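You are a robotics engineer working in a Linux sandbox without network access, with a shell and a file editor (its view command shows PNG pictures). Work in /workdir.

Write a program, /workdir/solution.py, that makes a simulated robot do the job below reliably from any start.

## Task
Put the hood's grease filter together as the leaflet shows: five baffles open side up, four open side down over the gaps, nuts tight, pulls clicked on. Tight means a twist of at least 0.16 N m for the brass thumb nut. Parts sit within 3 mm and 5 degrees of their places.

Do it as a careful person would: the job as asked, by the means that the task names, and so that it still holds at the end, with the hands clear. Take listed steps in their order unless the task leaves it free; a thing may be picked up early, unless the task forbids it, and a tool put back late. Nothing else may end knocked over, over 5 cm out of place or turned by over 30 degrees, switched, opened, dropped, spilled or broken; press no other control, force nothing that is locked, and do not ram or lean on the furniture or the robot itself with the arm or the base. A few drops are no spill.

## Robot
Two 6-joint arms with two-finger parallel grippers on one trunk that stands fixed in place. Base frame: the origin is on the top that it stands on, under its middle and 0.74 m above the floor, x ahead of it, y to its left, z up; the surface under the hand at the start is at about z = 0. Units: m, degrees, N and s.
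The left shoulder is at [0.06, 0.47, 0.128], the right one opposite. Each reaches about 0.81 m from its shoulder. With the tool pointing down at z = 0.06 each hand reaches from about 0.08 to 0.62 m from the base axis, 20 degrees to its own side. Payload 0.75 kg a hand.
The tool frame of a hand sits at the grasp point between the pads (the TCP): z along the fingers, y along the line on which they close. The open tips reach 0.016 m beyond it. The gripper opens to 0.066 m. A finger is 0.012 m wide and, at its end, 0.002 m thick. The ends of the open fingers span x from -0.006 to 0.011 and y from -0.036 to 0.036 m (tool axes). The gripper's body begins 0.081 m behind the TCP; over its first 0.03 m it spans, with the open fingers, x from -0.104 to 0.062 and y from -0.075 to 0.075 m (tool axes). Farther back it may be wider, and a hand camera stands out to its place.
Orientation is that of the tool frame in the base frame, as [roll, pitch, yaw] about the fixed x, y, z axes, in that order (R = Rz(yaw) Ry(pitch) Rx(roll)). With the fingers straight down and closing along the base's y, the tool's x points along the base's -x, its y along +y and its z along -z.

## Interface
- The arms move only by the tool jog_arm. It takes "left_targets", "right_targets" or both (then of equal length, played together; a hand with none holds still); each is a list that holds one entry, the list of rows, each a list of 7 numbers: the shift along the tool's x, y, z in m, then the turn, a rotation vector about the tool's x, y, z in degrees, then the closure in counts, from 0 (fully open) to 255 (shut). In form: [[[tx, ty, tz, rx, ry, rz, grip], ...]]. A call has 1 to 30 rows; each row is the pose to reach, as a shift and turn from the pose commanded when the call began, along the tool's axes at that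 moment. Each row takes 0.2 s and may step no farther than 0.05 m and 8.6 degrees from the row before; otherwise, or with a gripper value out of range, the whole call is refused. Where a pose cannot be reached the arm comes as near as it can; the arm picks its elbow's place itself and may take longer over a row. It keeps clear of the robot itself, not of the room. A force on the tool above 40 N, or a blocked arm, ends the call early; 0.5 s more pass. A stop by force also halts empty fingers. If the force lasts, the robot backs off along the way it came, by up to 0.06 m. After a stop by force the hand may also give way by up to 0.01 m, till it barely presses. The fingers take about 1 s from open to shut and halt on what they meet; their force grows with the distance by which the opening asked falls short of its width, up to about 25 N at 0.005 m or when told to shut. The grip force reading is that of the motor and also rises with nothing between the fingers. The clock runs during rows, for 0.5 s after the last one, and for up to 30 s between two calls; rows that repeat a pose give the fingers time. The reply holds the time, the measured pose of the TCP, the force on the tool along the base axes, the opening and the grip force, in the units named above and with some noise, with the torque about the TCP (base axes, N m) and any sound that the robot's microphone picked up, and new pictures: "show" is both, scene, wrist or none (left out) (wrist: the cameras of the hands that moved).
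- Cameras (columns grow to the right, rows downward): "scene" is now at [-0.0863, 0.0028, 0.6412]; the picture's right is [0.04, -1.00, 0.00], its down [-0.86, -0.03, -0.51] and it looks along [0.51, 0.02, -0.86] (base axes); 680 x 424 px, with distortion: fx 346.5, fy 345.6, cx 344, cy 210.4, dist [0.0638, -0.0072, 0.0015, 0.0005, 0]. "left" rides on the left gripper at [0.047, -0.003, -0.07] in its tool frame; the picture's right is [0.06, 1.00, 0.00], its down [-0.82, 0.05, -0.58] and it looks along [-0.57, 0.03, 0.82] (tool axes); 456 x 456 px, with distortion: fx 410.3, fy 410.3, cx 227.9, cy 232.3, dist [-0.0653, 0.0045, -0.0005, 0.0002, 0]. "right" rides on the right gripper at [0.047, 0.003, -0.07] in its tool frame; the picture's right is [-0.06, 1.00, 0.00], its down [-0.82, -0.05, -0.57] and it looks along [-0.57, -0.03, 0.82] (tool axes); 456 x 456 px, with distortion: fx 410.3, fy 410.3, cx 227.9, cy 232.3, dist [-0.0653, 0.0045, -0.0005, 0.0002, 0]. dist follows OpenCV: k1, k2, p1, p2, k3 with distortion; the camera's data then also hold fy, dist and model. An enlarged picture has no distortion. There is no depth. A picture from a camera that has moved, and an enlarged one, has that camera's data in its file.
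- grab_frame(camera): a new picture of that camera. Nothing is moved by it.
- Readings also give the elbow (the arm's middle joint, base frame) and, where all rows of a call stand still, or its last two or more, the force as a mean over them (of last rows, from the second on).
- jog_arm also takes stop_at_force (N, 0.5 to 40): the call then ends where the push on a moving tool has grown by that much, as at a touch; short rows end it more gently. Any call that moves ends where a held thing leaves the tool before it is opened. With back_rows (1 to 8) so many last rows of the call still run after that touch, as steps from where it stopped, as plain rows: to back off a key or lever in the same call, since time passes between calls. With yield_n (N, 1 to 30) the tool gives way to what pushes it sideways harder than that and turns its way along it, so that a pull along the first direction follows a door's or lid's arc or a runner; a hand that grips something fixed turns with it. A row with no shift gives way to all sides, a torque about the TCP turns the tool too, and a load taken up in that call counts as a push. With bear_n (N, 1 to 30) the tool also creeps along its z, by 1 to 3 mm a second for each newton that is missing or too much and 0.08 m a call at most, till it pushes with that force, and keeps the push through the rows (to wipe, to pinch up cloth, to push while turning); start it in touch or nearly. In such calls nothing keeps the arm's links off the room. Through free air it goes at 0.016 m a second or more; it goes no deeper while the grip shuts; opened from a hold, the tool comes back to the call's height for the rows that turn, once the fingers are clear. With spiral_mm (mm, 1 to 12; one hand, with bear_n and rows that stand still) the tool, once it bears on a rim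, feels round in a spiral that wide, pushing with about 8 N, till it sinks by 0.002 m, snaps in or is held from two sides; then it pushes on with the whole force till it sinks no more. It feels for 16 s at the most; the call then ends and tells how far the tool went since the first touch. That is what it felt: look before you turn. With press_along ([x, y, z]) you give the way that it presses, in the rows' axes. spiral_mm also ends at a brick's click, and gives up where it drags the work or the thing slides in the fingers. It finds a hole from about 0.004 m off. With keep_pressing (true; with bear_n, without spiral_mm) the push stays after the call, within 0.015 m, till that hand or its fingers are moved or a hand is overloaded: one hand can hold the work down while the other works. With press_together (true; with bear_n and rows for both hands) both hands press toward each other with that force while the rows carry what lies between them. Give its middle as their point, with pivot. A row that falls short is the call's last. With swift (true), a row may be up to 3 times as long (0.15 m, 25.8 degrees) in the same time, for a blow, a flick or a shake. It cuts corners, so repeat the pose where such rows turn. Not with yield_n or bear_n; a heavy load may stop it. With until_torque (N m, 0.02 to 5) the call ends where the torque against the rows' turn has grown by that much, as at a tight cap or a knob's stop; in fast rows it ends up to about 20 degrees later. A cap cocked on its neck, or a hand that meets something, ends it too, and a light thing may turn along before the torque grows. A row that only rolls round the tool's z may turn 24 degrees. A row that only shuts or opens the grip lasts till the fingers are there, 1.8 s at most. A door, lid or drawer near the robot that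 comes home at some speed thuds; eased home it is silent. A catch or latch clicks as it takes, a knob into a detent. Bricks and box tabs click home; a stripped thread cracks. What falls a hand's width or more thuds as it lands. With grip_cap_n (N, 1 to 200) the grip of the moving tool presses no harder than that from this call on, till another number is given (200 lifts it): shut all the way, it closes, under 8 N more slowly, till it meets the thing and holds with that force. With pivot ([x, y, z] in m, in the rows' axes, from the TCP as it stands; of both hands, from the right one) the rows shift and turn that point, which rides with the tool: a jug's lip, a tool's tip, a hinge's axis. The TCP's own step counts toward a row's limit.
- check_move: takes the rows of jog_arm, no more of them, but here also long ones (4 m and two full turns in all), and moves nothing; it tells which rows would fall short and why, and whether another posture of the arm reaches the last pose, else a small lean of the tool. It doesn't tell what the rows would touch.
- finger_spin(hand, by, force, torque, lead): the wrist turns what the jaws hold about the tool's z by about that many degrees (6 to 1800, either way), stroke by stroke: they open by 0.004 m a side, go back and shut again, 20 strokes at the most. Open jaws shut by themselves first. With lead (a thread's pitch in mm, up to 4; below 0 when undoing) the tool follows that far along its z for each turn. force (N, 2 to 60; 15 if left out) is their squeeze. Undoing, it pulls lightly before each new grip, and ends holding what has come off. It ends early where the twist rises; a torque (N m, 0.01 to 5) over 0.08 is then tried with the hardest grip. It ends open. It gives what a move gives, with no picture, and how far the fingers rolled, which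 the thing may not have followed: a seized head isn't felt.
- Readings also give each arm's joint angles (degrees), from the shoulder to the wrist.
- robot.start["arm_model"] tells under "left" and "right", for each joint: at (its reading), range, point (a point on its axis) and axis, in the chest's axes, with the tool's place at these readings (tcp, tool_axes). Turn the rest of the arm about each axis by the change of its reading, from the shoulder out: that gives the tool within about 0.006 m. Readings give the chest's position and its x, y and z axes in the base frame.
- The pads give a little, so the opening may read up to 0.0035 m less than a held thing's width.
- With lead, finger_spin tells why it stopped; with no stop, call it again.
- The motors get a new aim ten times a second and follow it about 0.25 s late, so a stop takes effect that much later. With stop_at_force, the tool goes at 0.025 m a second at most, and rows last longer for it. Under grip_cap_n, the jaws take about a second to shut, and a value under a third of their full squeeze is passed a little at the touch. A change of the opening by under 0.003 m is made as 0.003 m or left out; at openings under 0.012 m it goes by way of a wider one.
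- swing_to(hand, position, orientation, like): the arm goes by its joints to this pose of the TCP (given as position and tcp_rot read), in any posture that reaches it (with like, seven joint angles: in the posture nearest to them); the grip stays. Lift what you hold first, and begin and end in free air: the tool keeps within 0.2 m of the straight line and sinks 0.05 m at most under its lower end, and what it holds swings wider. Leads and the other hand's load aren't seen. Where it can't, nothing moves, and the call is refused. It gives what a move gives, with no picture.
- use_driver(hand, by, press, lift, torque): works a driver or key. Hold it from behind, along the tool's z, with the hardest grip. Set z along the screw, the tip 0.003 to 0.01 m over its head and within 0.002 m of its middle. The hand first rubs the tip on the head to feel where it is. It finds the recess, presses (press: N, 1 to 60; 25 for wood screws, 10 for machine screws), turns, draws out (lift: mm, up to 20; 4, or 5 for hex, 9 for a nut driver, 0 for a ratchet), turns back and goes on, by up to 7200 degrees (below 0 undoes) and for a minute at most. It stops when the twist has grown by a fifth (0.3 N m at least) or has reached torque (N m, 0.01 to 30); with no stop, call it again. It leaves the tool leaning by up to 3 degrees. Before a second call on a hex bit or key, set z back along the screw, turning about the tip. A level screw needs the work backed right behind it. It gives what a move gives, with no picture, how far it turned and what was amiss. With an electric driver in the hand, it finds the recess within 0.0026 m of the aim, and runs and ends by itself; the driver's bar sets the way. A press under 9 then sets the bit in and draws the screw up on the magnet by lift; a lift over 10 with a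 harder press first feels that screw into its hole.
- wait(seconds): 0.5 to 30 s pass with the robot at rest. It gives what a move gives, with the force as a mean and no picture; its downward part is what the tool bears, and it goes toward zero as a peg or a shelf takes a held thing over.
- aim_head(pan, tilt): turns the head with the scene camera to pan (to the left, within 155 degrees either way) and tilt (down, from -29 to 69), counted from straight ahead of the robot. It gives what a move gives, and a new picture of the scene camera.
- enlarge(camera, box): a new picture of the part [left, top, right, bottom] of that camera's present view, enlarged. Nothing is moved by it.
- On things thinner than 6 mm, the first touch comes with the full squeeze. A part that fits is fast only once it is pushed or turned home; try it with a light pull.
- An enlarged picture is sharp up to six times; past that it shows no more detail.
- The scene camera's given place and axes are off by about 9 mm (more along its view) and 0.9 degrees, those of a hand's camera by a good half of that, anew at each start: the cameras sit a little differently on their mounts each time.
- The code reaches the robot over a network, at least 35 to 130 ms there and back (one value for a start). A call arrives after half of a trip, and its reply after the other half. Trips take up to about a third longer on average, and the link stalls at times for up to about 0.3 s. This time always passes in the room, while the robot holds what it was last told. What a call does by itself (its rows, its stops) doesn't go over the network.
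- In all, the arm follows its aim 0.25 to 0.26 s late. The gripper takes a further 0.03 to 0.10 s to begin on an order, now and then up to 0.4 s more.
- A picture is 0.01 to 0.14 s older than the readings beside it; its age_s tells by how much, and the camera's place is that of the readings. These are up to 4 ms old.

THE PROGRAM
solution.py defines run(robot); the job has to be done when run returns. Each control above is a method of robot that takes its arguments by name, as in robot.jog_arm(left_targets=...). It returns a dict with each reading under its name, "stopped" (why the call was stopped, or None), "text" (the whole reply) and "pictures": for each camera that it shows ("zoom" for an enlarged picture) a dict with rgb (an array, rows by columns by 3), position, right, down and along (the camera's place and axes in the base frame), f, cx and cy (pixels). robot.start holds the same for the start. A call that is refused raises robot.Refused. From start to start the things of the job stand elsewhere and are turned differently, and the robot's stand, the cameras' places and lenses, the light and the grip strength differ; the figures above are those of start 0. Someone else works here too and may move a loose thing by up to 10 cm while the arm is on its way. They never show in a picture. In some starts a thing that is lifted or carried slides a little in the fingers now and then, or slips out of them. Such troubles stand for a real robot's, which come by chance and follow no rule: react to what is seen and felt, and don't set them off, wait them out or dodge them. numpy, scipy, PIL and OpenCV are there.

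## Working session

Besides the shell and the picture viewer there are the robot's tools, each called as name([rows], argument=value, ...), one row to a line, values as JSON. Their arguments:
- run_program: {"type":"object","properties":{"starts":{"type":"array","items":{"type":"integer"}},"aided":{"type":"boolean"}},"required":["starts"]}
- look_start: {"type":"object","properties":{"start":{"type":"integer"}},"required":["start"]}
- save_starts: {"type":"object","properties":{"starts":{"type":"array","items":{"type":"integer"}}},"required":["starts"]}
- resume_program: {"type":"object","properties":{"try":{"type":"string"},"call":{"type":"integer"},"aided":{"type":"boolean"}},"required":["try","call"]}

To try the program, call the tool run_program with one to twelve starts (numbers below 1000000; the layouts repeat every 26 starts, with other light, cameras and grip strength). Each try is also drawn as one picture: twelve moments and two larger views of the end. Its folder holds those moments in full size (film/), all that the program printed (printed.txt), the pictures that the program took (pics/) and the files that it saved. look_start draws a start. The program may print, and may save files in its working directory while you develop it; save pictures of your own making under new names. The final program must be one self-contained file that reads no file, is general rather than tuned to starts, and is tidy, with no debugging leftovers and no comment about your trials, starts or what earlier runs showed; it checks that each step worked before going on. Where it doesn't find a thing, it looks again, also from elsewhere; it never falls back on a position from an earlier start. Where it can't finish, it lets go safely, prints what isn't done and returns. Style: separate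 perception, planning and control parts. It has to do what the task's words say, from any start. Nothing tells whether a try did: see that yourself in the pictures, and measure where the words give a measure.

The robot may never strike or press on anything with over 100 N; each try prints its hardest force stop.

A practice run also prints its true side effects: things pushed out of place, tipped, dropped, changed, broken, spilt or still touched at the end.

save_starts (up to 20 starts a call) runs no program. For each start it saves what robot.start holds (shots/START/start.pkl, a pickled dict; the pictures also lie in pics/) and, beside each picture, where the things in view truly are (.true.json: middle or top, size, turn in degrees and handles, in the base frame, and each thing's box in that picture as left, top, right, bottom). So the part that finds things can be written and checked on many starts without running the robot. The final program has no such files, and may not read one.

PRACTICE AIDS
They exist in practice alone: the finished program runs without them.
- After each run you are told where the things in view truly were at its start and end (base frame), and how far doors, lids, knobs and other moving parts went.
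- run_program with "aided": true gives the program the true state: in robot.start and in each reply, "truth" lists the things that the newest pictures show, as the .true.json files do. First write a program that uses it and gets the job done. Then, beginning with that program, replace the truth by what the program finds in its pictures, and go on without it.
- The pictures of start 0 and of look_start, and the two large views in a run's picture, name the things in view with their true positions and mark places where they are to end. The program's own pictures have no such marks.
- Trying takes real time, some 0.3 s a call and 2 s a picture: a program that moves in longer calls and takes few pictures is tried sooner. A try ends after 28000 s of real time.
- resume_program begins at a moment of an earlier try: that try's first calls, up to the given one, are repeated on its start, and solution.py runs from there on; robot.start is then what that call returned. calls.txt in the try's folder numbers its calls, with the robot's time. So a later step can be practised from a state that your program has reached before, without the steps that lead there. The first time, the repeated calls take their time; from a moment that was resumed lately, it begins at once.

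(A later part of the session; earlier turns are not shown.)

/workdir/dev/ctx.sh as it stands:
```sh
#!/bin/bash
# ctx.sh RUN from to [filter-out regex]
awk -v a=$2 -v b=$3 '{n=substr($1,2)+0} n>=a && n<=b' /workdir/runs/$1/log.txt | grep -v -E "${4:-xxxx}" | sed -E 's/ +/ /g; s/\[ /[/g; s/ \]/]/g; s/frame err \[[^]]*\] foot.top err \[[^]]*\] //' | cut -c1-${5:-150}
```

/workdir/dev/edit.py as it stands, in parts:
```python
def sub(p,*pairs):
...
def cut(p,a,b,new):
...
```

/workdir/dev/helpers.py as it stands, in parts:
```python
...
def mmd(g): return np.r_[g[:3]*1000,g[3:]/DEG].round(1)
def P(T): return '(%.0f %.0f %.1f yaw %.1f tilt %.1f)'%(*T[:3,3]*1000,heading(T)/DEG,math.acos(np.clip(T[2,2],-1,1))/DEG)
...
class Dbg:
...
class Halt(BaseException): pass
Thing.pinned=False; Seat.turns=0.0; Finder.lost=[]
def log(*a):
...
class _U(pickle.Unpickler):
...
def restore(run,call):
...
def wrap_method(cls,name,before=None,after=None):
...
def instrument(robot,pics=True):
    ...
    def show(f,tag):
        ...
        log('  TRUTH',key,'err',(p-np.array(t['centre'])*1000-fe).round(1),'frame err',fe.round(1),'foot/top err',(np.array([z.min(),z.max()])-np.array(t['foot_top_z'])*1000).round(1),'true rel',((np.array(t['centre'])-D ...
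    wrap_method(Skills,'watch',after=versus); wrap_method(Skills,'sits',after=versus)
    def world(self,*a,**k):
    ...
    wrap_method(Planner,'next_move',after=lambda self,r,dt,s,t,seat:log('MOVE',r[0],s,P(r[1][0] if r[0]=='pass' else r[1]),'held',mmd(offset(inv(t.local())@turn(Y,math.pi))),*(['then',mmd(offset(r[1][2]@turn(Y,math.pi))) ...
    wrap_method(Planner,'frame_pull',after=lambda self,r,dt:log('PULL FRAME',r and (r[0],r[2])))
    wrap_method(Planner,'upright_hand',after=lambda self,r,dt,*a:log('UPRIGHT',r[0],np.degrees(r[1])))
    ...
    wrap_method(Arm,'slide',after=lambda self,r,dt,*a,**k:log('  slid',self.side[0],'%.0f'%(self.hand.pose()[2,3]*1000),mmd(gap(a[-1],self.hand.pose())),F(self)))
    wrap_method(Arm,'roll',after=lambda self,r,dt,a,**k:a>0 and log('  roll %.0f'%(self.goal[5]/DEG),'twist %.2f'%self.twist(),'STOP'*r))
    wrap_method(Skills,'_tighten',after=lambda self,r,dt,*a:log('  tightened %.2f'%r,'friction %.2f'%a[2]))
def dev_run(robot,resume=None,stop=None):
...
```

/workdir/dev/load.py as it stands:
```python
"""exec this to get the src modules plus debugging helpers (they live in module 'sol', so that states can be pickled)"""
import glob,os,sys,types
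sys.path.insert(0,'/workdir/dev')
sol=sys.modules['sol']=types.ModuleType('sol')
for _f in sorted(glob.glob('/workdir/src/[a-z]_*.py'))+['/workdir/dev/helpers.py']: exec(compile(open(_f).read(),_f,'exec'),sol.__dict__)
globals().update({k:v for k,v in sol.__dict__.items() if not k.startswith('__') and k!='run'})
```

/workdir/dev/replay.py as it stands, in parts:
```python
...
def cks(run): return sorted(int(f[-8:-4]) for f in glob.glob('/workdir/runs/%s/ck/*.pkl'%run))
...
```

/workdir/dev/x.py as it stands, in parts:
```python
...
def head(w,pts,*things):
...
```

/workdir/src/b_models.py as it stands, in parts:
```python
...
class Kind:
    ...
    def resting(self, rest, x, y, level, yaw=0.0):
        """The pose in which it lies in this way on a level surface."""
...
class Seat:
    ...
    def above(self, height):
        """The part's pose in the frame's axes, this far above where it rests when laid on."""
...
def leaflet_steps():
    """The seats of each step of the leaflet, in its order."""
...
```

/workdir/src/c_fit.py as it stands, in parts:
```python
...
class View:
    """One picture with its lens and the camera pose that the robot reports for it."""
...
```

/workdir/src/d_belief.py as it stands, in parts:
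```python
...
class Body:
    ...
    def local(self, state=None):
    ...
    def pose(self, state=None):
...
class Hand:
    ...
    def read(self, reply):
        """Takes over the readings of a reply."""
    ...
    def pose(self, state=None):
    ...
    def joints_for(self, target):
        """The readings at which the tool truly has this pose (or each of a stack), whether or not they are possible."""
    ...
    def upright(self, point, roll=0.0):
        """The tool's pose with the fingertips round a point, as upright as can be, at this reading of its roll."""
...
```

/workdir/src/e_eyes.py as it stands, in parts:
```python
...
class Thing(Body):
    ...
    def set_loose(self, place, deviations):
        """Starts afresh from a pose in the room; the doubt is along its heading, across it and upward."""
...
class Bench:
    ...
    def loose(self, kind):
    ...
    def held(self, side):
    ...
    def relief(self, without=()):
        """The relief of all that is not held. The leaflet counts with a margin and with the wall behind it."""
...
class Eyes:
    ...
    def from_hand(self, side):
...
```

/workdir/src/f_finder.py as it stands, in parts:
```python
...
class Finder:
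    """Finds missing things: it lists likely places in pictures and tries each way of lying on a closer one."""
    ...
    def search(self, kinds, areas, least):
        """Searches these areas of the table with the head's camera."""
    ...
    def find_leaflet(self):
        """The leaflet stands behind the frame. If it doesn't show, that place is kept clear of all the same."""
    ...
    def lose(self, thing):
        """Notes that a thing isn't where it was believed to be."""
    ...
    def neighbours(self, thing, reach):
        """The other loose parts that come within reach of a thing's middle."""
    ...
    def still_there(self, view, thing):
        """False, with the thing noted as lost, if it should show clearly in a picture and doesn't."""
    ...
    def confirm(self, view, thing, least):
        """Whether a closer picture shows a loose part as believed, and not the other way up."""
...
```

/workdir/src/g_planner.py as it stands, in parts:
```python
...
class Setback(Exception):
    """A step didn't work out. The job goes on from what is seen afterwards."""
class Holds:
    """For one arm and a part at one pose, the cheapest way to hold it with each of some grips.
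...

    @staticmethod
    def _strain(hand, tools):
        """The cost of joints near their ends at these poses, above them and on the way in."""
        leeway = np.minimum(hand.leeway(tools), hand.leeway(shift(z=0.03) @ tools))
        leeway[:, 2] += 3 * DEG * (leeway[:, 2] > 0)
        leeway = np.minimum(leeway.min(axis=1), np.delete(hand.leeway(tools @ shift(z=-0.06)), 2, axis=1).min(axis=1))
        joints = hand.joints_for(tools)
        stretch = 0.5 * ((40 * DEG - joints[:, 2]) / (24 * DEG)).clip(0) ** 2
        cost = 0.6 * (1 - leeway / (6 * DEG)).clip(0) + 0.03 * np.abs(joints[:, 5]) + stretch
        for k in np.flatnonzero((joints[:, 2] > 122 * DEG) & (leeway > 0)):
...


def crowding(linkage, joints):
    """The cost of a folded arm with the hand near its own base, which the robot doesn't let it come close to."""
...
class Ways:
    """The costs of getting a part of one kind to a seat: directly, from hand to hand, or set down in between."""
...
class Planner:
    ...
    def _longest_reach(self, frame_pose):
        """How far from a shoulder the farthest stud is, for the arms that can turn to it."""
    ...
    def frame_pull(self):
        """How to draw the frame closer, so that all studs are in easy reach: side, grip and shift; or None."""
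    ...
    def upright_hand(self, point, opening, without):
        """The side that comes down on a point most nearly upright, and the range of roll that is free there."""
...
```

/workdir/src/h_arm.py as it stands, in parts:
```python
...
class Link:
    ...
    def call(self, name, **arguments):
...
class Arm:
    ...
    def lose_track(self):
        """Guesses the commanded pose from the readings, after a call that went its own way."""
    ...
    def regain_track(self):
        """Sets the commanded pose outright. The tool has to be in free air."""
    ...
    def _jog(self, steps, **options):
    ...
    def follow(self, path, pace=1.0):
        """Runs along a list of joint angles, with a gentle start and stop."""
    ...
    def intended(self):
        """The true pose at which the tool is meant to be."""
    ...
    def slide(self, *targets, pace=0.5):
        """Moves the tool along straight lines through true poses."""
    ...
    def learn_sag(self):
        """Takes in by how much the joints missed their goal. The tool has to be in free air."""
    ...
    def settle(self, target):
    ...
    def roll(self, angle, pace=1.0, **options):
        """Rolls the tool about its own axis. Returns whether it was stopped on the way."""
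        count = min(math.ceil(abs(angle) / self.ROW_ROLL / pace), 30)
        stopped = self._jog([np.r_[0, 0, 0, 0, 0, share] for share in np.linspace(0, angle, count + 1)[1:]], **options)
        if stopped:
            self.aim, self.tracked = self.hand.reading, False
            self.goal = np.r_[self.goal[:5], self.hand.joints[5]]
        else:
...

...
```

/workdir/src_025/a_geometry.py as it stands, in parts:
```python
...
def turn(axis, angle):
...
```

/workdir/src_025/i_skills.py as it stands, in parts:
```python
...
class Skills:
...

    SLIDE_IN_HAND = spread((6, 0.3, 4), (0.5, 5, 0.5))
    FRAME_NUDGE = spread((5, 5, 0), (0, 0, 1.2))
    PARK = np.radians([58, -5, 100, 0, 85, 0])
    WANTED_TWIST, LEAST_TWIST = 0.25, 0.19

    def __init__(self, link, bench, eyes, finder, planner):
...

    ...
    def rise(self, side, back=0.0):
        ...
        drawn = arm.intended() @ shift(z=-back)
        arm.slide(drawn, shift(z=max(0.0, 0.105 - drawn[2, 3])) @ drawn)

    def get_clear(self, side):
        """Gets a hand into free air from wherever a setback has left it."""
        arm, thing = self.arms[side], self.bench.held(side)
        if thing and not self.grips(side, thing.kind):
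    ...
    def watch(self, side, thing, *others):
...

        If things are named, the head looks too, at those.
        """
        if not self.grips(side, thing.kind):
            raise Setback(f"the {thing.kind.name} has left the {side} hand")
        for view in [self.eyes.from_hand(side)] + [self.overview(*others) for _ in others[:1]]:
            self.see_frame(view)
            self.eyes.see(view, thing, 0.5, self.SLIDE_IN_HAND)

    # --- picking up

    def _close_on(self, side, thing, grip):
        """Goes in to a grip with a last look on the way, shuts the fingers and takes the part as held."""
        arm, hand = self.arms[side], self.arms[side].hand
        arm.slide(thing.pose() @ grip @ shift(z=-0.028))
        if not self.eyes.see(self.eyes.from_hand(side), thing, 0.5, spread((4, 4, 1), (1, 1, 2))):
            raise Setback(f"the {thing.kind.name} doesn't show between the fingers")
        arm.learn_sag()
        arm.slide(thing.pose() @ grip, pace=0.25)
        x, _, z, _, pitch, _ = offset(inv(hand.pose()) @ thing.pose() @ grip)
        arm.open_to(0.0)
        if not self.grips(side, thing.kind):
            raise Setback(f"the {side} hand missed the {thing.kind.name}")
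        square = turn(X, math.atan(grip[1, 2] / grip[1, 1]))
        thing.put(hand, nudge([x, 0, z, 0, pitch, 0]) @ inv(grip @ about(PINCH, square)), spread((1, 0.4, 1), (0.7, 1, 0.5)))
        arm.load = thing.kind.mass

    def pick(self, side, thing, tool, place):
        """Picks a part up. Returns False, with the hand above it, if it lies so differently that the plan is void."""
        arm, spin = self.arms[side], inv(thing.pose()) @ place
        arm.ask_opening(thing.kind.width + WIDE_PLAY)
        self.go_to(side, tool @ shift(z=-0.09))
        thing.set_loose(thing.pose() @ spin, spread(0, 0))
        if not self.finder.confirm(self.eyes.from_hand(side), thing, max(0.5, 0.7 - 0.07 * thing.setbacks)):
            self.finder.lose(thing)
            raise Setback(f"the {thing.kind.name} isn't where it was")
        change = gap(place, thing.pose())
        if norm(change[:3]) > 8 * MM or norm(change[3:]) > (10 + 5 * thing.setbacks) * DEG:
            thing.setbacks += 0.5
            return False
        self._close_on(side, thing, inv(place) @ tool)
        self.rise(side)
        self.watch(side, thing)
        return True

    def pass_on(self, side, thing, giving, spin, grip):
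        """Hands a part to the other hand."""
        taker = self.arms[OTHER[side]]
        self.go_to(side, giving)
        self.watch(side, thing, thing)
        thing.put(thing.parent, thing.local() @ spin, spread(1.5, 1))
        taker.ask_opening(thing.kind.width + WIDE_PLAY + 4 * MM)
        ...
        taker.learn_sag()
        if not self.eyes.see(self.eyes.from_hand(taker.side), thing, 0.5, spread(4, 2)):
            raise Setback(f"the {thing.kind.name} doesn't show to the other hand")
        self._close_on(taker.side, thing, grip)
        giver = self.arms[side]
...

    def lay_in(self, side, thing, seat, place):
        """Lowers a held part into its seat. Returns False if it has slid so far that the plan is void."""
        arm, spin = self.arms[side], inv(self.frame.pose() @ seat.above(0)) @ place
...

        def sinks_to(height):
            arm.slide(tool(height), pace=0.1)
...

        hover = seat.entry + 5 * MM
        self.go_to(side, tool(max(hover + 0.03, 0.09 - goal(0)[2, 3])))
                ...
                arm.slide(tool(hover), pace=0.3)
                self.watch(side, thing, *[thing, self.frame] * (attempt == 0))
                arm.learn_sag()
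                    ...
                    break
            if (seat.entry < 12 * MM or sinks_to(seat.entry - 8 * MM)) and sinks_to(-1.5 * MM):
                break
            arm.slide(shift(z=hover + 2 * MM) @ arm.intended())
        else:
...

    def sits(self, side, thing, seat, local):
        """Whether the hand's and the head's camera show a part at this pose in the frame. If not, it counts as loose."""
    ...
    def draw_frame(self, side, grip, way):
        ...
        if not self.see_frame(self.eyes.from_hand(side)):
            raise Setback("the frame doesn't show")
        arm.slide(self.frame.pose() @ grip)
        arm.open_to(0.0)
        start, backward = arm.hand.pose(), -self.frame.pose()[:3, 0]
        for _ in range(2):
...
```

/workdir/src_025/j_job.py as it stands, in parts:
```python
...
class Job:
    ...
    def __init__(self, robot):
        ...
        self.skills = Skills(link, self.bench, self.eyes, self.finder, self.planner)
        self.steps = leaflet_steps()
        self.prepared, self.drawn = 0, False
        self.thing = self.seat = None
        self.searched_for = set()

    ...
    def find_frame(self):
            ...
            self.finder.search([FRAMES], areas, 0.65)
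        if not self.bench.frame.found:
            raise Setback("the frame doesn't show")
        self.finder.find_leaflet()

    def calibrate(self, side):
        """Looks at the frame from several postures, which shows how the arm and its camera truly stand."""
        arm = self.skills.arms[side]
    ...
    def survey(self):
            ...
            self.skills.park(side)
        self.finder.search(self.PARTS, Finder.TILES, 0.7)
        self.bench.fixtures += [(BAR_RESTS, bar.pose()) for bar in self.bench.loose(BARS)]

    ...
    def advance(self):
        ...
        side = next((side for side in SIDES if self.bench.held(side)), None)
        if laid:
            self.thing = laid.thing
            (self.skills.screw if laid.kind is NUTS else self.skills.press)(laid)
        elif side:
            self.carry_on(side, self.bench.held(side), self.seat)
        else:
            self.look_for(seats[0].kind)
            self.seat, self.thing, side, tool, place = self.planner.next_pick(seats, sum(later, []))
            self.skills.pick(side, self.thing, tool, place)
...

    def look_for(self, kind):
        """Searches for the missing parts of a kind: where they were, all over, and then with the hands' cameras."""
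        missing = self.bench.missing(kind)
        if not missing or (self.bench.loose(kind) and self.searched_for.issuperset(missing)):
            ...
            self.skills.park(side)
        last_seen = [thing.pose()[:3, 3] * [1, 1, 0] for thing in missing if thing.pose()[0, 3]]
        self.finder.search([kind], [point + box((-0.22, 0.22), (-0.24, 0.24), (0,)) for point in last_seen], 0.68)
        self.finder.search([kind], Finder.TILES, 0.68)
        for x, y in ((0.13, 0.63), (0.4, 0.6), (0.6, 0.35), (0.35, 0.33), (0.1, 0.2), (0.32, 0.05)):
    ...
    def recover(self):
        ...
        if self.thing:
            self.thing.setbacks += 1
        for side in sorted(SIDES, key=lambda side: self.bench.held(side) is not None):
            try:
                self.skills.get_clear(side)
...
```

```bash
cd /workdir/dev; cat > /tmp/e6.py <<'EOF'
from edit import *
sub('h_arm.py',
('''        count = min(math.ceil(abs(angle) / self.ROW_ROLL / pace), 30)
''','''        count, before = min(math.ceil(abs(angle) / self.ROW_ROLL / pace), 30), self.hand.joints
'''),
('''            self.aim, self.tracked = self.hand.reading, False
''','''            self.aim, self.tracked = self.hand.linkage.tool(np.r_[before[:5], self.hand.joints[5]]), False
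'''))
sub('i_skills.py',
('''    SLIDE_IN_HAND = spread((6, 0.3, 4), (0.5, 5, 0.5))
''','''    SLIDE_IN_HAND = spread((5, 0.3, 4), (0.5, 5, 0.5))
'''),
('''    WANTED_TWIST, LEAST_TWIST = 0.25, 0.19
''',''),
('''        arm.slide(drawn, shift(z=max(0.0, 0.105 - drawn[2, 3])) @ drawn)
''','''        arm.slide(drawn, shift(z=max(0.0, 0.105 - drawn[2, 3])) @ drawn)
        if gap(arm.hand.pose(), arm.intended())[2] > 25 * MM:
            arm.slide(arm.hand.pose())
            raise Setback(f"the {side} hand is held down")
'''),
('''        If things are named, the head looks too, at those.
        """
        if not self.grips(side, thing.kind):
            raise Setback(f"the {thing.kind.name} has left the {side} hand")
        for view in [self.eyes.from_hand(side)] + [self.overview(*others) for _ in others[:1]]:
            self.see_frame(view)
            self.eyes.see(view, thing, 0.5, self.SLIDE_IN_HAND)
''','''        The head looks too if things are named for it, or if the hand's camera leaves a doubt about a long part.
        """
        if not self.grips(side, thing.kind):
            raise Setback(f"the {thing.kind.name} has left the {side} hand")
        view, before = self.eyes.from_hand(side), thing.local()
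        self.see_frame(view)
        seen = self.eyes.see(view, thing, 0.5, self.SLIDE_IN_HAND)
        sure = seen and thing.pinned and norm(gap(before, thing.local())[:3]) < 2.5 * MM
        if others or (thing.kind.is_long and not sure):
            view = self.overview(thing, *others)
            if not self.see_frame(view) and self.frame in others:
                self.frame.found = False
                raise Setback("the frame isn't where it was")
            if not self.eyes.see(view, thing, 0.5, self.SLIDE_IN_HAND) and not seen:
                self.eyes.see(view, thing, 0.55, 2.5 * self.SLIDE_IN_HAND)
'''),
('self.watch(side, thing, *[thing, self.frame] * (attempt == 0))','self.watch(side, thing, *[self.frame] * (attempt == 0))'),
)
cut('i_skills.py','    def _close_on(self, side, thing, grip):','    def pass_on(','''    def _close_on(self, side, thing, grip):
        """Goes in to a grip from close before it, shuts the fingers and takes the part as held."""
        arm, hand = self.arms[side], self.arms[side].hand
        arm.learn_sag()
        arm.slide(thing.pose() @ grip, pace=0.25)
        if offset(inv(hand.pose()) @ thing.pose() @ grip)[2] > 3 * MM:
            arm.learn_sag()
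            arm.slide(thing.pose() @ grip, pace=0.25)
        x, _, z, _, pitch, _ = offset(inv(hand.pose()) @ thing.pose() @ grip)
        if z > 4 * MM:
            raise Setback(f"the {side} fingers have met something above the {thing.kind.name}")
        arm.open_to(0.0)
        if not self.grips(side, thing.kind):
            raise Setback(f"the {side} hand missed the {thing.kind.name}")
        square = turn(X, math.atan(grip[1, 2] / grip[1, 1]))
        thing.put(hand, nudge([x, 0, z, 0, pitch, 0]) @ inv(grip @ about(PINCH, square)), spread((1, 0.4, 1), (0.7, 1, 0.5)))
        thing.pinned, arm.load = False, thing.kind.mass

    def pick(self, side, thing, tool, place):
        """Picks a part up, after a look from above and a close one; if it lies differently, the hand stays empty."""
        arm, spin, grip = self.arms[side], inv(thing.pose()) @ place, inv(place) @ tool

        def as_planned(seen):
            if not seen:
                self.finder.lose(thing)
                raise Setback(f"the {thing.kind.name} isn't where it was")
            change = gap(place, thing.pose())
            if norm(change[:3]) < (8 + 2 * thing.setbacks) * MM and norm(change[3:]) < (10 + 5 * thing.setbacks) * DEG:
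                return True
            thing.setbacks += 0.5
            self.rise(side)
            return False

        arm.ask_opening(thing.kind.width + WIDE_PLAY)
        self.go_to(side, tool @ shift(z=-0.09))
        thing.set_loose(thing.pose() @ spin, spread(0, 0))
        least = max(0.5, (0.58 if thing.kind.is_round else 0.68) - 0.07 * thing.setbacks)
        if not as_planned(self.finder.confirm(self.eyes.from_hand(side), thing, least)):
            return
        arm.slide(thing.pose() @ grip @ shift(z=-0.03))
        view = self.eyes.from_hand(side)
        if not as_planned(self.eyes.see(view, thing, 0.5, spread((4, 4, 1), (1, 1, 2)))):
            return
        if not all(self.finder.still_there(view, other) for other in self.finder.neighbours(thing, 0.07)):
            raise Setback(f"a part beside the {thing.kind.name} isn't where it was")
        self._close_on(side, thing, grip)
        self.rise(side)
        self.watch(side, thing)

''')
sub('i_skills.py',
('''        if not self.eyes.see(self.eyes.from_hand(taker.side), thing, 0.5, spread(4, 2)):
            raise Setback(f"the {thing.kind.name} doesn't show to the other hand")
        self._close_on''','''        for back in (0.075, 0.028):
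            if back < 0.075:
                taker.slide(thing.pose() @ grip @ shift(z=-back))
            if not self.eyes.see(self.eyes.from_hand(taker.side), thing, 0.5, spread(4, 2)):
                raise Setback(f"the {thing.kind.name} doesn't show to the other hand")
        self._close_on'''))
cut('i_skills.py','        def sinks_to(height):','        hover = seat.entry','''        def sinks_to(height, allowed):
            arm.slide(tool(height), pace=0.1)
            self.watch(side, thing)
            if thing.misfit(goal(height))[1] > allowed:
                arm.slide(*(pose(step) @ tool(height) for step in self._wiggle(thing)), pace=0.05)
                self.watch(side, thing)
            return thing.misfit(goal(height))[1] <= allowed

''')
sub('i_skills.py',
('''            if (seat.entry < 12 * MM or sinks_to(seat.entry - 8 * MM)) and sinks_to(-1.5 * MM):
                break
''','''            entered = seat.entry < 12 * MM or sinks_to(seat.entry - 8 * MM, 3.5 * MM)
            if entered and sinks_to(-1.5 * MM, min(seat.caught, 4 * MM) + 0.5 * MM):
                break
'''),
('''    def lay_in(self, side, thing, seat, place):
''','''    @staticmethod
    def _wiggle(thing):
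        """Level steps that work a part off an edge: small circles that drift towards its lower end."""
        ends = carry(thing.pose(), thing.kind.ends)
        downhill = (ends[ends[:, 2].argmin()] - ends[ends[:, 2].argmax()]) * [1, 1, 0] / (2 * norm(thing.kind.ends[0]))
        return [2.5 * MM * (rot(Z * k * math.pi / 3)[:, 0] + downhill * min(k / 6, 1)) for k in range(13)] + [np.zeros(3)]

    def lay_in(self, side, thing, seat, place):
'''))
cut('i_skills.py','    def sits(self, side, thing, seat, local):',None,'''    def inspect(self, side, thing, local):
        """Looks with the hand's and the head's camera at a part that should have this pose in the frame.

        Returns how far it is off sideways and upward, or None if it doesn't show.
        """
        thing.put(self.frame, local, spread((0.6, 0.6, 0.5), 0.3))
        jump = spread((3, 3, 5), 8) if thing.kind.is_round else spread((2.5, 2.5, 8), (4, 3, 1))
        seen = False
        for view in (self.eyes.from_hand(side), self.overview(self.frame)):
            self.see_frame(view)
            seen = self.eyes.see(view, thing, 0.42, jump) or seen
        return thing.misfit(self.frame.pose() @ local) if seen else None

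    def sits(self, side, thing, seat, local):
        """Whether a part is seen to have this pose in the frame. If not, it counts as loose."""
        misfit = self.inspect(side, thing, local)
        if misfit and misfit[0] < max(seat.caught, 4 * MM) and misfit[1] < seat.caught:
            thing.put(self.frame, local, spread(0.5, 0.3))
            return True
        thing.set_loose(thing.pose(), spread(2, 2))
        if not misfit:
            self.finder.lose(thing)
        return False

    def draw_frame(self, side, grip, way):
        """Draws the frame by its near rail."""
        arm, opening = self.arms[side], FRAMES.width + WIDE_PLAY + 4 * MM
        arm.ask_opening(opening)
        self.go_to(side, self.frame.pose() @ grip @ shift(z=-0.08))
        if not self.see_frame(self.eyes.from_hand(side)):
            raise Setback("the frame doesn't show")
        arm.slide(self.frame.pose() @ grip)
        arm.open_to(0.0)
        start = arm.hand.pose()
        for _ in range(2):
            share_done = gap(start, arm.hand.pose())[:3] @ way / (way @ way)
            arm.slide(pose(way * np.clip(1 - share_done, 0, 1)) @ arm.intended(), pace=0.2)
        drawn = pose(gap(start, arm.hand.pose())[:3] * [1, 1, 0]) @ self.frame.pose()
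        self.frame.set_loose(drawn, spread((4, 4, 0.05), (0.05, 0.05, 2.5)))
        arm.slide(arm.hand.pose())
        arm.open_to(opening)
        self.rise(side, 0.04)
        self.see_frame(self.overview(self.frame))
        self.see_frame(self.eyes.from_hand(side))


class Fastening:
    """Fastens the parts that have been laid on their seats: screws the nuts down and clicks the pulls on."""

    OPENING = NUTS.width + 11 * MM
    SEATING_TWIST, LEAST_TWIST, WANTED_TWIST = 0.11, 0.19, 0.25
    TURNS_DOWN = 6.5

    def __init__(self, skills):
        self.skills, self.frame = skills, skills.frame

    def _over(self, arm, seat, height, roll):
        """The tool's pose with the fingertips this far above the middle of a part that is home in its seat."""
        return arm.hand.upright((self.frame.pose() @ seat.place)[:3, 3] + height * Z, roll)

    def _look(self, arm):
        self.skills.see_frame(self.skills.eyes.from_hand(arm.side))

    def screw(self, seat):
        """Runs a nut down its stud, stroke by stroke, and tightens it."""
        nut = seat.thing
        side, rolls = self.skills.planner.upright_hand(nut.pose()[:3, 3] + 4 * MM * Z, self.OPENING, [nut])
        arm = self.skills.arms[side]
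        arm.ask_opening(self.OPENING)
        self.skills.go_to(side, self._over(arm, seat, 0.05, rolls[0]))
        self._look(arm)
        arm.settle(self._over(arm, seat, 0.022, rolls[0]))
        twist = self._run_down(arm, seat, *rolls)
        self.skills.rise(side, 0.03)
        misfit = self.skills.inspect(side, nut, seat.place)
        if seat.turns < 1 and not self.skills.sits(side, nut, seat, seat.above(0)):
            seat.thing = None
            raise Setback("the thumb nut isn't on its stud")
        down = misfit[1] < min(2 + 0.7 * nut.setbacks, 4) * MM if misfit else seat.turns > self.TURNS_DOWN - 1
        seat.done = down and twist >= self.LEAST_TWIST
        nut.put(self.frame, seat.place if down else seat.above(-3 * MM), spread(0.5, 0.3))
        if not seat.done:
            raise Setback("the thumb nut isn't tight on its bar")

    def _run_down(self, arm, seat, first, last):
        """Grips, rolls, lets go and rolls back until the nut is tight. Returns the twist that it held at last."""
        frictions, twist, misses, doubted = [0.04], 0.0, 0, False
        for count in range(22):
            if count % 3 == 0 or misses:
                self._look(arm)
            height = (5.5 - 3 * min(seat.turns / 5, 1) - misses) * MM
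            arm.settle(self._over(arm, seat, height, first))
            arm.open_to(0.0)
            misses = 0 if self.skills.grips(arm.side, NUTS) else misses + 1
            if not misses:
                twist = self._stroke(arm, seat, last, frictions)
                if twist >= self.LEAST_TWIST and seat.turns < self.TURNS_DOWN - 2 and not doubted:
                    arm.roll(first - arm.goal[5] - DEG)
                    twist, doubted = 0.0, True
                seat.turns += (arm.goal[5] - first) / (2 * math.pi)
            arm.open_to(self.OPENING)
            if twist >= self.LEAST_TWIST or misses > 2:
                break
            arm.slide(shift(z=0.007 if arm.tracked else 0.02) @ arm.intended())
            if not arm.tracked:
                arm.regain_track()
            arm.roll(first - arm.goal[5] - 0.01 * DEG)
        return twist

    def _stroke(self, arm, seat, last, frictions):
        """Rolls the gripped nut on, by whole eighths of a turn unless it seats. Returns the twist that it held."""
        end = arm.goal[5] + max(1, min(6, (last - arm.goal[5]) // (45 * DEG) - 1)) * 45 * DEG
        pace = 0.45 if seat.turns > self.TURNS_DOWN - 1.3 else 1.0
        for _ in range(3):
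            stopped = arm.roll(end - arm.goal[5], pace, until_torque=self.SEATING_TWIST)
            if not stopped and arm.twist() - np.median(frictions) < self.SEATING_TWIST:
                frictions.append(arm.twist())
                break
            twist = self._tighten(arm, last, np.median(frictions))
            if twist >= self.SEATING_TWIST or arm.goal[5] > end - 20 * DEG:
                return twist
        return 0.0

    def _tighten(self, arm, last_roll, friction):
        """Turns on in small steps until the nut holds the wanted twist. Returns the highest twist reached."""
        highest = arm.twist() - friction
        for count in range(10):
            if highest >= self.WANTED_TWIST or arm.goal[5] > last_roll - 2 * DEG:
                break
            if count >= 4 and highest < self.SEATING_TWIST:
                break
            arm.follow([arm.goal + [0, 0, 0, 0, 0, np.clip((self.WANTED_TWIST - highest) * 50, 3, 8) * DEG]])
            highest = max(highest, arm.twist() - friction)
        arm.follow([arm.goal - [0, 0, 0, 0, 0, 3 * DEG]])
        return highest

    def press(self, seat):
        """Pushes a pull down with the shut fingertips until it is heard to snap on."""
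        pull, skills = seat.thing, self.skills
        top = PULL.corners[:, 2].max()
        side, rolls = skills.planner.upright_hand(pull.pose()[:3, 3] + (top + 4 * MM) * Z, 0.0, [pull])
        arm = skills.arms[side]
        roll = np.clip(arm.goal[5], *rolls)

        def tool(height):
            return self._over(arm, seat, top + height, roll) @ shift(-FINGER_MIDDLE)

        arm.ask_opening(0.0)
        skills.go_to(side, tool(0.04))
        for height in (0.014, 0.006):
            self._look(arm)
            arm.settle(tool(height))
        for depth in np.arange(5, 30, 3) * MM:
            arm.slide(tool(-depth), pace=0.1)
            seat.done = any(sound in skills.link.reply["text"] for sound in ("snap", "click"))
            if seat.done:
                break
        arm.slide(tool(0.02))
        arm.ask_opening(FULL_OPENING)
        skills.rise(side)
        if seat.done:
            pull.put(self.frame, seat.place, spread(0.5, 0.3))
            return
        if not skills.sits(side, pull, seat, seat.place):
            seat.thing = None
        raise Setback("the pull didn't snap on")
''')
# ---------- job
sub('j_job.py',
('''        self.steps = leaflet_steps()
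''','''        self.fastening = Fastening(self.skills)
        self.steps = leaflet_steps()
'''),
('''        self.thing = self.seat = None
''','''        self.thing = self.seat = self.troubled = None
'''),
('''            raise Setback("the frame doesn't show")
        self.finder.find_leaflet()
''','''            raise Setback("the frame doesn't show")
        if not self.bench.leaflet.found:
            self.finder.find_leaflet()
'''),
('''        if laid:
            self.thing = laid.thing
            (self.skills.screw if laid.kind is NUTS else self.skills.press)(laid)
''','''        if not self.bench.frame.found:
            self.find_frame()
        elif laid:
            self.thing = laid.thing
            (self.fastening.screw if laid.kind is NUTS else self.fastening.press)(laid)
'''),
('''            self.look_for(seats[0].kind)
''','''            self.take_stock()
            self.look_for(seats[0].kind)
'''),
('''        self.finder.search(self.PARTS, Finder.TILES, 0.7)
''','''        self.finder.search(self.PARTS, Finder.TILES, 0.7)
'''),
('''    def look_for(self, kind):
        """Searches for the missing parts of a kind: where they were, all over, and then with the hands' cameras."""
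''','''    def take_stock(self):
        """After a setback, checks the parts near it and searches for those that have gone from their places."""
        if not self.troubled and not self.finder.lost:
            return
        for side in SIDES:
            self.skills.park(side)
        if self.troubled:
            near = [self.troubled] * (self.troubled in self.bench.loose(self.troubled.kind))
            for thing in near + self.finder.neighbours(self.troubled, 0.11):
                self.finder.still_there(self.skills.overview(thing), thing)
        lost, self.finder.lost, self.troubled = self.finder.lost, [], None
        kinds = [kind for kind in self.PARTS if any(thing.kind is kind for thing in lost)]
        areas = [thing.pose()[:3, 3] * [1, 1, 0] + box((-0.22, 0.22), (-0.24, 0.24), (0,)) for thing in lost]
        self.finder.search(kinds, areas, 0.68)

    def look_for(self, kind):
        """Searches for the missing parts of a kind: all over with the head's camera, then with the hands' cameras."""
'''),
('''        last_seen = [thing.pose()[:3, 3] * [1, 1, 0] for thing in missing if thing.pose()[0, 3]]
        self.finder.search([kind], [point + box((-0.22, 0.22), (-0.24, 0.24), (0,)) for point in last_seen], 0.68)
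''',''),
('''            self.thing.setbacks += 1
''','''            self.thing.setbacks += 1
            self.troubled = self.thing
'''))
sub('/workdir/dev/helpers.py',
("wrap_method(Skills,'_tighten'","wrap_method(Fastening,'_tighten'"),
("wrap_method(Skills,'sits',after=versus)","wrap_method(Skills,'inspect',after=versus); wrap_method(Fastening,'_stroke',after=lambda self,r,dt,arm,seat,*a:log('  stroke from turns %.2f twist %.2f'%(seat.turns,r)))"),
("r and (r[0],r[2])","r and (r[0],r[2]*1000)"),
("wrap_method(Arm,'roll',after=lambda self,r,dt,a,**k:","wrap_method(Arm,'roll',after=lambda self,r,dt,a,*b,**k:"),
("Finder.lost=[]","Finder.lost=[]; Job.troubled=None"),
)
EOF
PYTHONPATH=. python3 /tmp/e6.py; cat > t13.py <<'EOF'
exec(open('/workdir/dev/load.py').read()); exec(open('/workdir/dev/replay.py').read())
import time
for s in (0,27,28,30,35,36,37,38):
    run='025_start%d'%s; c=cks(run)[1]; job=restore(run,c); t=time.time(); p=job.planner.frame_pull(); F=job.bench.frame.pose()
    print(s,P(F),'%.0f'%(job.planner._longest_reach(F)*1000),p and (p[0],p[2]*1000,'%.0f'%(1000*job.planner._longest_reach(pose(p[2])@F)),mmd(offset(p[1]@turn(Y,math.pi)))),'%.1fs'%(time.time()-t))
    W=Ways(job.bench,NUTS,NUTS.grips)
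    for th in job.bench.loose(NUTS)+job.bench.loose(PULLS):
        r=min(norm((th.pose()[:3,3]-h.linkage.shoulder)[:2]) for h in job.bench.hands.values())
        if r<0.2:
            H=Holds(job.bench.hands['right'],th.kind,th.pose(),th.kind.grips,job.bench.relief([th]),picking=True); k=H.cost.argmin()
            print('   ',th.kind.name,P(th.pose()),'r %.0f cost %.1f'%(r*1000,H.cost[k]),P(H.tool[k]),job.bench.hands['right'].joints_for(H.tool[k])/DEG)
job=restore('025_start0',cks('025_start0')[1]); job.bench.things=job.bench.things[:2]
for x,y in ((0.182,-0.471),(0.174,-0.419),(0.063,-0.341),(0.156,-0.368),(0.046,-0.284),(0.15,-0.613),(0.064,-0.308),(0.66,-0.25)):
    for kind in (NUTS,PULLS):
        T=kind.resting(UPRIGHT,x,y,0); hand=job.bench.hands['right']
        H=Holds(hand,kind,T,kind.grips,job.bench.relief(),picking=True); k=H.cost.argmin()
        print(x,y,kind.name,'cost %.1f'%H.cost[k],P(H.tool[k]),hand.joints_for(H.tool[k])/DEG,'crowd %.1f'%crowding(hand.linkage,hand.joints_for(H.tool[k])))
EOF
python3 t13.py
```

```text
0 (372 71 -0.0 yaw -0.0 tilt 0.1) 618 ('left', array([-38.9 , -15.84,   0.  ]), '580', array([-117.7,  -52. ,   35. ,   -0. ,   -0. ,  -90. ])) 0.7s
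    pull (74 -299 13.8 yaw 0.0 tilt 1.9) r 172 cost 0.6 (80 -296 28.4 yaw -149.5 tilt 165.0) [ 71.8    0.04 136.15   6.1   56.67  28.94]
27 (369 -131 -0.0 yaw -0.3 tilt 0.0) 615 ('right', array([-38.98, -15.64,   0.  ]), '576', array([-117.7,  -44. ,   35. ,    0. ,   -0. ,   90. ])) 0.6s
    thumb nut (132 -308 6.3 yaw 0.0 tilt 0.6) r 178 cost 0.0 (136 -306 19.8 yaw -150.0 tilt 179.4) [ 62.82  -6.06 141.17   1.31  45.24  31.24]
    thumb nut (206 -565 10.9 yaw -174.3 tilt 56.4) r 174 cost 0.1 (211 -564 23.9 yaw -177.4 tilt 175.9) [-27.16  -4.29 139.08  -4.67  48.52 -27.34]
28 (365 68 -0.0 yaw -0.3 tilt 0.1) 610 ('left', array([-38.97, -15.65,   0.  ]), '572', array([-117.7,  -52. ,   35. ,   -0. ,   -0. ,  -90. ])) 0.6s
    thumb nut (217 -436 6.4 yaw 0.0 tilt 0.9) r 161 cost 0.4 (224 -438 18.4 yaw 165.1 tilt 164.2) [  3.22   3.81 134.86   9.01  56.04  15.83]
30 (330 -36 -0.0 yaw 1.6 tilt 0.0) 559 None 0.6s
    thumb nut (44 -302 6.4 yaw 0.0 tilt 0.5) r 169 cost 2.4 (51 -295 16.2 yaw -134.8 tilt 150.2) [ 74.59  11.81 130.51  18.68  64.44  18.09]
35 (366 -126 -0.0 yaw 0.2 tilt 0.1) 616 ('right', array([-38.85, -15.97,   0.  ]), '578', array([-117.7,  -44. ,   35. ,    0. ,   -0. ,   90. ])) 0.6s
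    thumb nut (65 -312 6.4 yaw 0.0 tilt 0.5) r 158 cost 1.5 (71 -306 17.4 yaw -134.8 tilt 157.7) [ 73.2    6.22 134.31   7.5   59.56  20.11]
36 (368 67 -0.0 yaw -0.2 tilt 0.1) 612 ('left', array([-38.93, -15.76,   0.  ]), '574', array([-117.7,  -52. ,   35. ,   -0. ,   -0. ,  -90. ])) 0.6s
37 (375 67 -0.0 yaw -0.1 tilt 0.1) 617 ('right', array([-38.91, -15.81,   0.  ]), '578', array([-117.7,  -44. ,   35. ,    0. ,   -0. ,   90. ])) 0.6s
    thumb nut (221 -459 6.4 yaw 0.0 tilt 1.3) r 161 cost 0.5 (228 -463 18.2 yaw 150.1 tilt 163.7) [ -7.92   3.79 134.84  11.98  58.35  13.23]
    thumb nut (168 -353 6.4 yaw 0.0 tilt 0.8) r 159 cost 0.9 (173 -348 18.4 yaw -134.8 tilt 164.9) [ 44.24   3.65 134.76   5.03  58.64  -5.04]
38 (374 70 -0.0 yaw -0.3 tilt 0.1) 618 ('left', array([-38.97, -15.67,   0.  ]), '580', array([-117.7,  -52. ,   35. ,   -0. ,   -0. ,  -90. ])) 0.6s
    thumb nut (160 -370 6.4 yaw 0.0 tilt 0.9) r 141 cost 2.1 (167 -363 16.1 yaw -134.5 tilt 149.8) [ 43.41  12.39 130.27   2.13  67.58  -4.43]
0.182 -0.471 thumb nut cost 5.4 (193 -471 14.9 yaw 180.0 tilt 142.5) [  2.7   17.11 129.06  -6.41  72.83  -1.87] crowd 2.6
0.182 -0.471 pull cost 6.0 (185 -469 30.2 yaw -15.0 tilt 147.2) [   8.54    8.99  132.48   -9.7    72.8  -162.86] crowd 1.0
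0.174 -0.419 thumb nut cost 4.2 (185 -416 14.9 yaw -165.0 tilt 142.5) [ 21.84  17.56 128.46  -3.83  72.96   0.67] crowd 1.4
0.174 -0.419 pull cost 4.1 (183 -415 25.2 yaw -165.0 tilt 141.9) [ 27.46  16.01 127.86  -7.53  75.78   6.2 ] crowd 1.1
0.063 -0.341 thumb nut cost 7.3 (69 -331 14.9 yaw -120.0 tilt 142.5) [ 75.17  17.11 129.54   1.44  72.1    5.64] crowd 2.9
0.063 -0.341 pull cost 9.2 (68 -332 25.0 yaw -105.0 tilt 140.3) [ 71.44  16.12 129.2    4.01  75.18  -9.63] crowd 3.3
0.156 -0.368 thumb nut cost 1.4 (158 -360 17.5 yaw -105.0 tilt 157.5) [ 58.71   6.25 134.87 -14.85  62.33 -15.44] crowd 0.4
0.156 -0.368 pull cost 1.5 (158 -360 27.6 yaw -105.0 tilt 157.5) [ 58.66   4.15 134.31 -14.68  64.95 -15.89] crowd 0.6
0.046 -0.284 thumb nut cost 2.0 (56 -281 16.3 yaw -165.0 tilt 150.0) [ 67.88  11.08 132.85  19.58  60.65  30.59] crowd 0.2
0.046 -0.284 pull cost 1.7 (54 -281 27.5 yaw -150.0 tilt 156.5) [ 71.81   4.24 134.7   16.49  58.21  23.6 ] crowd 0.0
0.15 -0.613 thumb nut cost 0.3 (155 -616 19.4 yaw 150.0 tilt 172.5) [-49.36  -1.87 138.78 -10.05  51.6  -21.55] crowd 0.1
0.15 -0.613 pull cost 0.3 (155 -616 29.4 yaw 150.0 tilt 172.5) [-49.4   -3.86 137.95  -9.93  54.42 -21.78] crowd 0.2
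0.064 -0.308 thumb nut cost 1.0 (72 -304 17.5 yaw -150.0 tilt 157.5) [ 70.22   6.18 135.02   9.02  59.6   25.42] crowd 0.0
0.064 -0.308 pull cost 1.0 (71 -304 27.6 yaw -150.0 tilt 157.5) [ 70.35   4.09 134.44   8.66  62.14  26.34] crowd 0.0
0.66 -0.25 thumb nut cost 0.8 (654 -254 18.5 yaw 30.0 tilt 165.0) [ 21.42  70.66  23.62  -3.98  72.56 166.41] crowd 0.0
0.66 -0.25 pull cost 1.0 (652 -250 27.6 yaw -0.0 tilt 157.5) [  25.35   63.04   38.32  -17.03   59.78 -155.45] crowd 0.0
```

```bash
cd /workdir; cat > solution.py <<'EOF'
exec(open('/workdir/dev/load.py').read())
def run(robot):
    instrument(robot); Dbg.stop=lambda job:Dbg.n>=3
    job=restore('025_start28',578); Dbg.calls=587
    s=job.skills; link=s.link; link.reply=robot.start
    job.fastening=Fastening(s); job.finder.lost=[]
    for h in job.bench.hands.values(): h.read(robot.start)
    job.eyes.wide=View(link.call('grab_frame',camera='scene')['pictures']['scene']); job.eyes.head.nominal=job.eyes.wide.reported
    arm=s.arms['right']; arm.lose_track(); arm.closure=255
    try:
        arm.roll(-max(0.1,min(60*DEG,arm.goal[5]+168*DEG))); arm.open_to(0.036); s.rise('right',0.03)
        job.work(); job.finish(); log('END')
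    except Halt: log('HALT')
    except Exception:
        log('CRASH',traceback.format_exc()); raise
EOF
```

```text
(no output)
```

resume_program(try="025_start28", call=587, aided=true)

```text
start 28: the program crashed; ended at 792 s after 5 calls; force stops 0; side effects: filter bar is still touched; filter nut is still touched; picture: runs/030_start28/film.png
truly, at the start (base frame, m): filter frame middle [0.37, 0.07, 0.025], turned -90.0 degrees; filter baffle middle [0.33, 0.511, 0.016], turned 90.0 degrees; filter baffle middle [0.33, 0.453, 0.016], turned 90.0 degrees; filter baffle middle [0.33, 0.395, 0.016], turned -90.0 degrees; filter baffle middle [0.33, 0.337, 0.016], turned 90.0 degrees; filter baffle middle [0.33, 0.279, 0.016], turned -90.0 degrees; filter baffle middle [0.33, -0.129, 0.016], turned 90.0 degrees; filter baffle middle [0.092, -0.199, 0.007], turned 0.0 degrees; filter baffle middle [0.33, -0.241, 0.016], turned 90.0 degrees; filter baffle middle [0.33, -0.297, 0.016], turned 90.0 degrees; blue clamp bar middle [0.493, 0.395, 0.021], turned -90.0 degrees; blue clamp bar middle [0.493, -0.255, 0.021], turned -90.0 degrees; black pull middle [0.396, -0.349, 0.023], turned 90.0 degrees; black pull middle [0.293, -0.383, 0.023], turned -72.0 degrees; brass thumb nut middle [0.609, -0.25, 0.007], turned 144.0 degrees; brass thumb nut middle [0.225, -0.437, 0.007], turned 141.0 degrees
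truly, at the end (base frame, m): filter frame middle [0.328, 0.073, 0.025], turned -92.0 degrees; filter baffle middle [0.331, 0.145, 0.017], turned 88.0 degrees; filter baffle middle [0.328, 0.049, 0.017], turned 88.0 degrees; filter baffle middle [0.329, 0.073, 0.011], turned -92.0 degrees; filter baffle middle [0.329, 0.097, 0.017], turned 88.0 degrees; filter baffle middle [0.323, -0.022, 0.011], turned -92.0 degrees; filter baffle middle [0.329, 0.121, 0.011], turned -92.0 degrees; filter baffle middle [0.325, 0.026, 0.011], turned -92.0 degrees; filter baffle middle [0.326, 0.002, 0.017], turned 88.0 degrees; filter baffle middle [0.333, 0.169, 0.011], turned 88.0 degrees; blue clamp bar middle [0.448, 0.067, 0.031], turned 88.0 degrees; blue clamp bar middle [0.209, 0.078, 0.031], turned -92.0 degrees; black pull middle [0.293, -0.383, 0.023], turned -72.0 degrees; brass thumb nut middle [0.204, -0.022, 0.04], turned 162.0 degrees; brass thumb nut middle [0.444, -0.032, 0.046], turned -118.0 degrees; brass thumb nut middle [0.606, -0.356, 0.007], turned -29.0 degrees
Traceback (most recent call last):
  File "solution.py", line 11, in run
    arm.roll(-max(0.1,min(60*DEG,arm.goal[5]+168*DEG))); arm.open_to(0.036); s.rise('right',0.03)
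                                                                             ~~~~~~^^^^^^^^^^^^^^
  File "/workdir/src/i_skills.py", line 45, in rise
    raise Setback(f"the {side} hand is held down")
sol.Setback: the right hand is held down
```

```bash
cd /workdir; cat runs/030_start28/log.txt; cat runs/030_start28/calls.txt | tail -6 | cut -c1-300; dev/ctx.sh 025_start28 578 602 'misfit|dq|ok w|ok H|TEXT'; cat runs/028_start28/printed.txt | cut -c1-220
```

```text
[590 789s]   open r 36 -> 35.6 [-5. -4. -2.] [-2.8  3.3  0.4  0.5  0.   1.8]
[591 791s]   slid r 53 [ -8.   -1.6 -52.1  -0.7   1.4   1.9] [ 21.  24. -15.]
[592 792s]   slid r 52 [-0.2 -0.1 -0.8  0.2  0.1  1.3] [-5. -8. -1.]
[592 792s] CRASH Traceback (most recent call last):
  File "solution.py", line 11, in run
    arm.roll(-max(0.1,min(60*DEG,arm.goal[5]+168*DEG))); arm.open_to(0.036); s.rise('right',0.03)
                                                                             ~~~~~~^^^^^^^^^^^^^^
  File "/workdir/src/i_skills.py", line 45, in rise
    raise Setback(f"the {side} hand is held down")
sol.Setback: the right hand is held down

587 786.8 s jog_arm
588 787.0 s grab_frame
589 788.2 s jog_arm
590 789.2 s jog_arm
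591 790.8 s jog_arm
592 792.4 s jog_arm
[578 773s] TRUTH nut err [240.8 -3.5 6.8] true rel [-121. -98. 40.] yaw 164.0 -91.0 tilt 0
[578 773s] CK real 1708 cpu 100 open [3, 2]
[578 773s] UPRIGHT right [-168. 168.]
[582 782s] slid r 76 [1.6 -0.3 0.9 0.1 -0.1 -0.] [-6. -8. -1.]
[585 784s] slid r 56 [2.2 0.6 0.4 0.2 -0.3 0.] [-8. -9. -2.]
[586 785s] open r 0 -> 24.7 [7. 7. 6.] [1.8 1.5 -2.1 0.3 -0.2 0.1]
[587 787s] STOPPED jog_arm stopped in row 5 (right hand): the torque grew by the amount asked; the commanded pose is now the measured one
[587 787s] roll -87 twist -0.23 STOP
[589 789s] tightened 0.36 friction 0.04
[590 790s] open r 36 -> 35.6 [-7. -6. -13.] [0.3 -0.7 -0.6 -0. 0.3 1.3]
[591 792s] STOPPED jog_arm stopped in row 5 (right hand): the force on the tool passed its limit at 40 N (the readings are from after the stop); the c
[591 792s] SETBACK the right arm stopped: stopped in row 5 (right hand): the force on the tool passed its limit at 40 N (the readings are from after t
[592 794s] slid r 54 [-2.5 -1.2 -51.1 -0.5 0.4 -0.5] [17. 20. -17.]
[592 794s] CK real 1769 cpu 100 open [3, 2]
[592 794s] UPRIGHT right [-168. 168.]
[593 795s] STOPPED swing_to stopped (right hand): the force on the tool passed its limit at 40 N (the readings are from after the stop); the commanded
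[596 800s] slid r 53 [14.8 1.7 -22.1 0.6 -0.7 -2.3] [16. 15. 28.]
[599 802s] slid r 53 [14.6 1.9 -2.2 1.7 -1.5 -2.1] [17. 14. 32.]
[600 803s] open r 0 -> 20.6 [16. 16. 30.] [9.5 6.4 -1.7 1.4 -1.9 -0.3]
[600 803s] SETBACK the thumb nut isn't on its stud
[601 804s] open r 40 -> 40.4 [8. 9. 28.] [2.3 12.2 -1.6 1.4 -1.6 2.7]
[602 806s] slid r 54 [-5.9 2.7 -51.3 -2.5 2.4 0.8] [7. 10. 4.]
[602 806s] CK real 1816 cpu 101 open [3, 2]
[602 806s] HALT
[450.52 -25.21  40.21]
start q [ 47.9  70.5  15.4   2.5  93.  -86.9] tip (449 -26 51.9 yaw -42.7 tilt 179.1) w 0.0238 F [-6. -7. -4.] T [-0.34, 0.21, -0.14]
wait q [ 47.9  70.6  15.4   2.5  93.  -87.5] tip (449 -26 51.9 yaw -42.1 tilt 179.1) w 0.0238 F [-6. -5. -4.] T [-0.26, 0.17, -0.11]
open q [ 47.9  70.4  15.6   2.4  92.2 -88. ] tip (451 -25 52.2 yaw -41.7 tilt 178.4) w 0.035 F [1. 1. 0.] T [0.03, -0.21, -0.04]
up q [ 47.9  70.6  15.4   2.6  93.7 -88. ] tip (448 -28 52.1 yaw -41.6 tilt 179.7) w 0.0354 F [ -9. -10. -11.] T [0.23, -0.25, 0.01]
up q [ 47.9  71.3  13.7   2.6  95.3 -87.9] tip (446 -29 53.7 yaw -41.8 tilt 179.6) w 0.0355 F [ -9.  -9. -13.] T [0.4, -0.47, -0.14]
up q [ 48.   72.4   9.6   2.7  98.2 -87.8] tip (446 -27 63.5 yaw -41.7 tilt 179.6) w 0.0355 F [ -8.  -7. -14.] T [0.31, -0.45, -0.09]
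up q [ 48.1  74.5   3.7   2.7 101.9 -87.5] tip (445 -27 71.9 yaw -41.9 tilt 179.6) w 0.0355 F [ -6.  -4. -13.] T [0.24, -0.54, -0.11]
```

```bash
cd /workdir; cat > solution.py <<'EOF'
exec(open('/workdir/dev/load.py').read())
def run(robot):
    instrument(robot); Dbg.stop=lambda job:Dbg.n>=3
    job=restore('025_start28',578); Dbg.calls=587
    s=job.skills; link=s.link; link.reply=robot.start
    job.fastening=Fastening(s); job.finder.lost=[]
    for h in job.bench.hands.values(): h.read(robot.start)
    job.eyes.wide=View(link.call('grab_frame',camera='scene')['pictures']['scene']); job.eyes.head.nominal=job.eyes.wide.reported
    arm=s.arms['right']; arm.lose_track(); arm.closure=255
    def rep(tag):
        r=link.reply; log(tag,'q',(arm.hand.joints/DEG).round(1),'tip',P(arm.hand.pose()),'w',r['right_gripper_width'],'F',np.round(r['right_force']),'T',r['right_ft_torque'])
    try:
        arm.open_to(0.036)
        for k in range(4):
            arm._jog([np.r_[0,0,-0.008,0,0,0]]); rep('up')
        arm.open_to(0.06); rep('wide')
        for k in range(6):
            if arm.hand.pose()[2,3]>0.085: break
            arm._jog([np.r_[arm.hand.reading[:3,:3].T@np.array([-0.004,-0.004,0.008]),0,0,0]]); rep('up')
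        arm.lose_track()
        s.rise('right',0.0)
        job.work(); job.finish(); log('END')
    except Halt: log('HALT')
    except Exception:
        log('CRASH',traceback.format_exc()); raise
EOF
```

```text
(no output)
```

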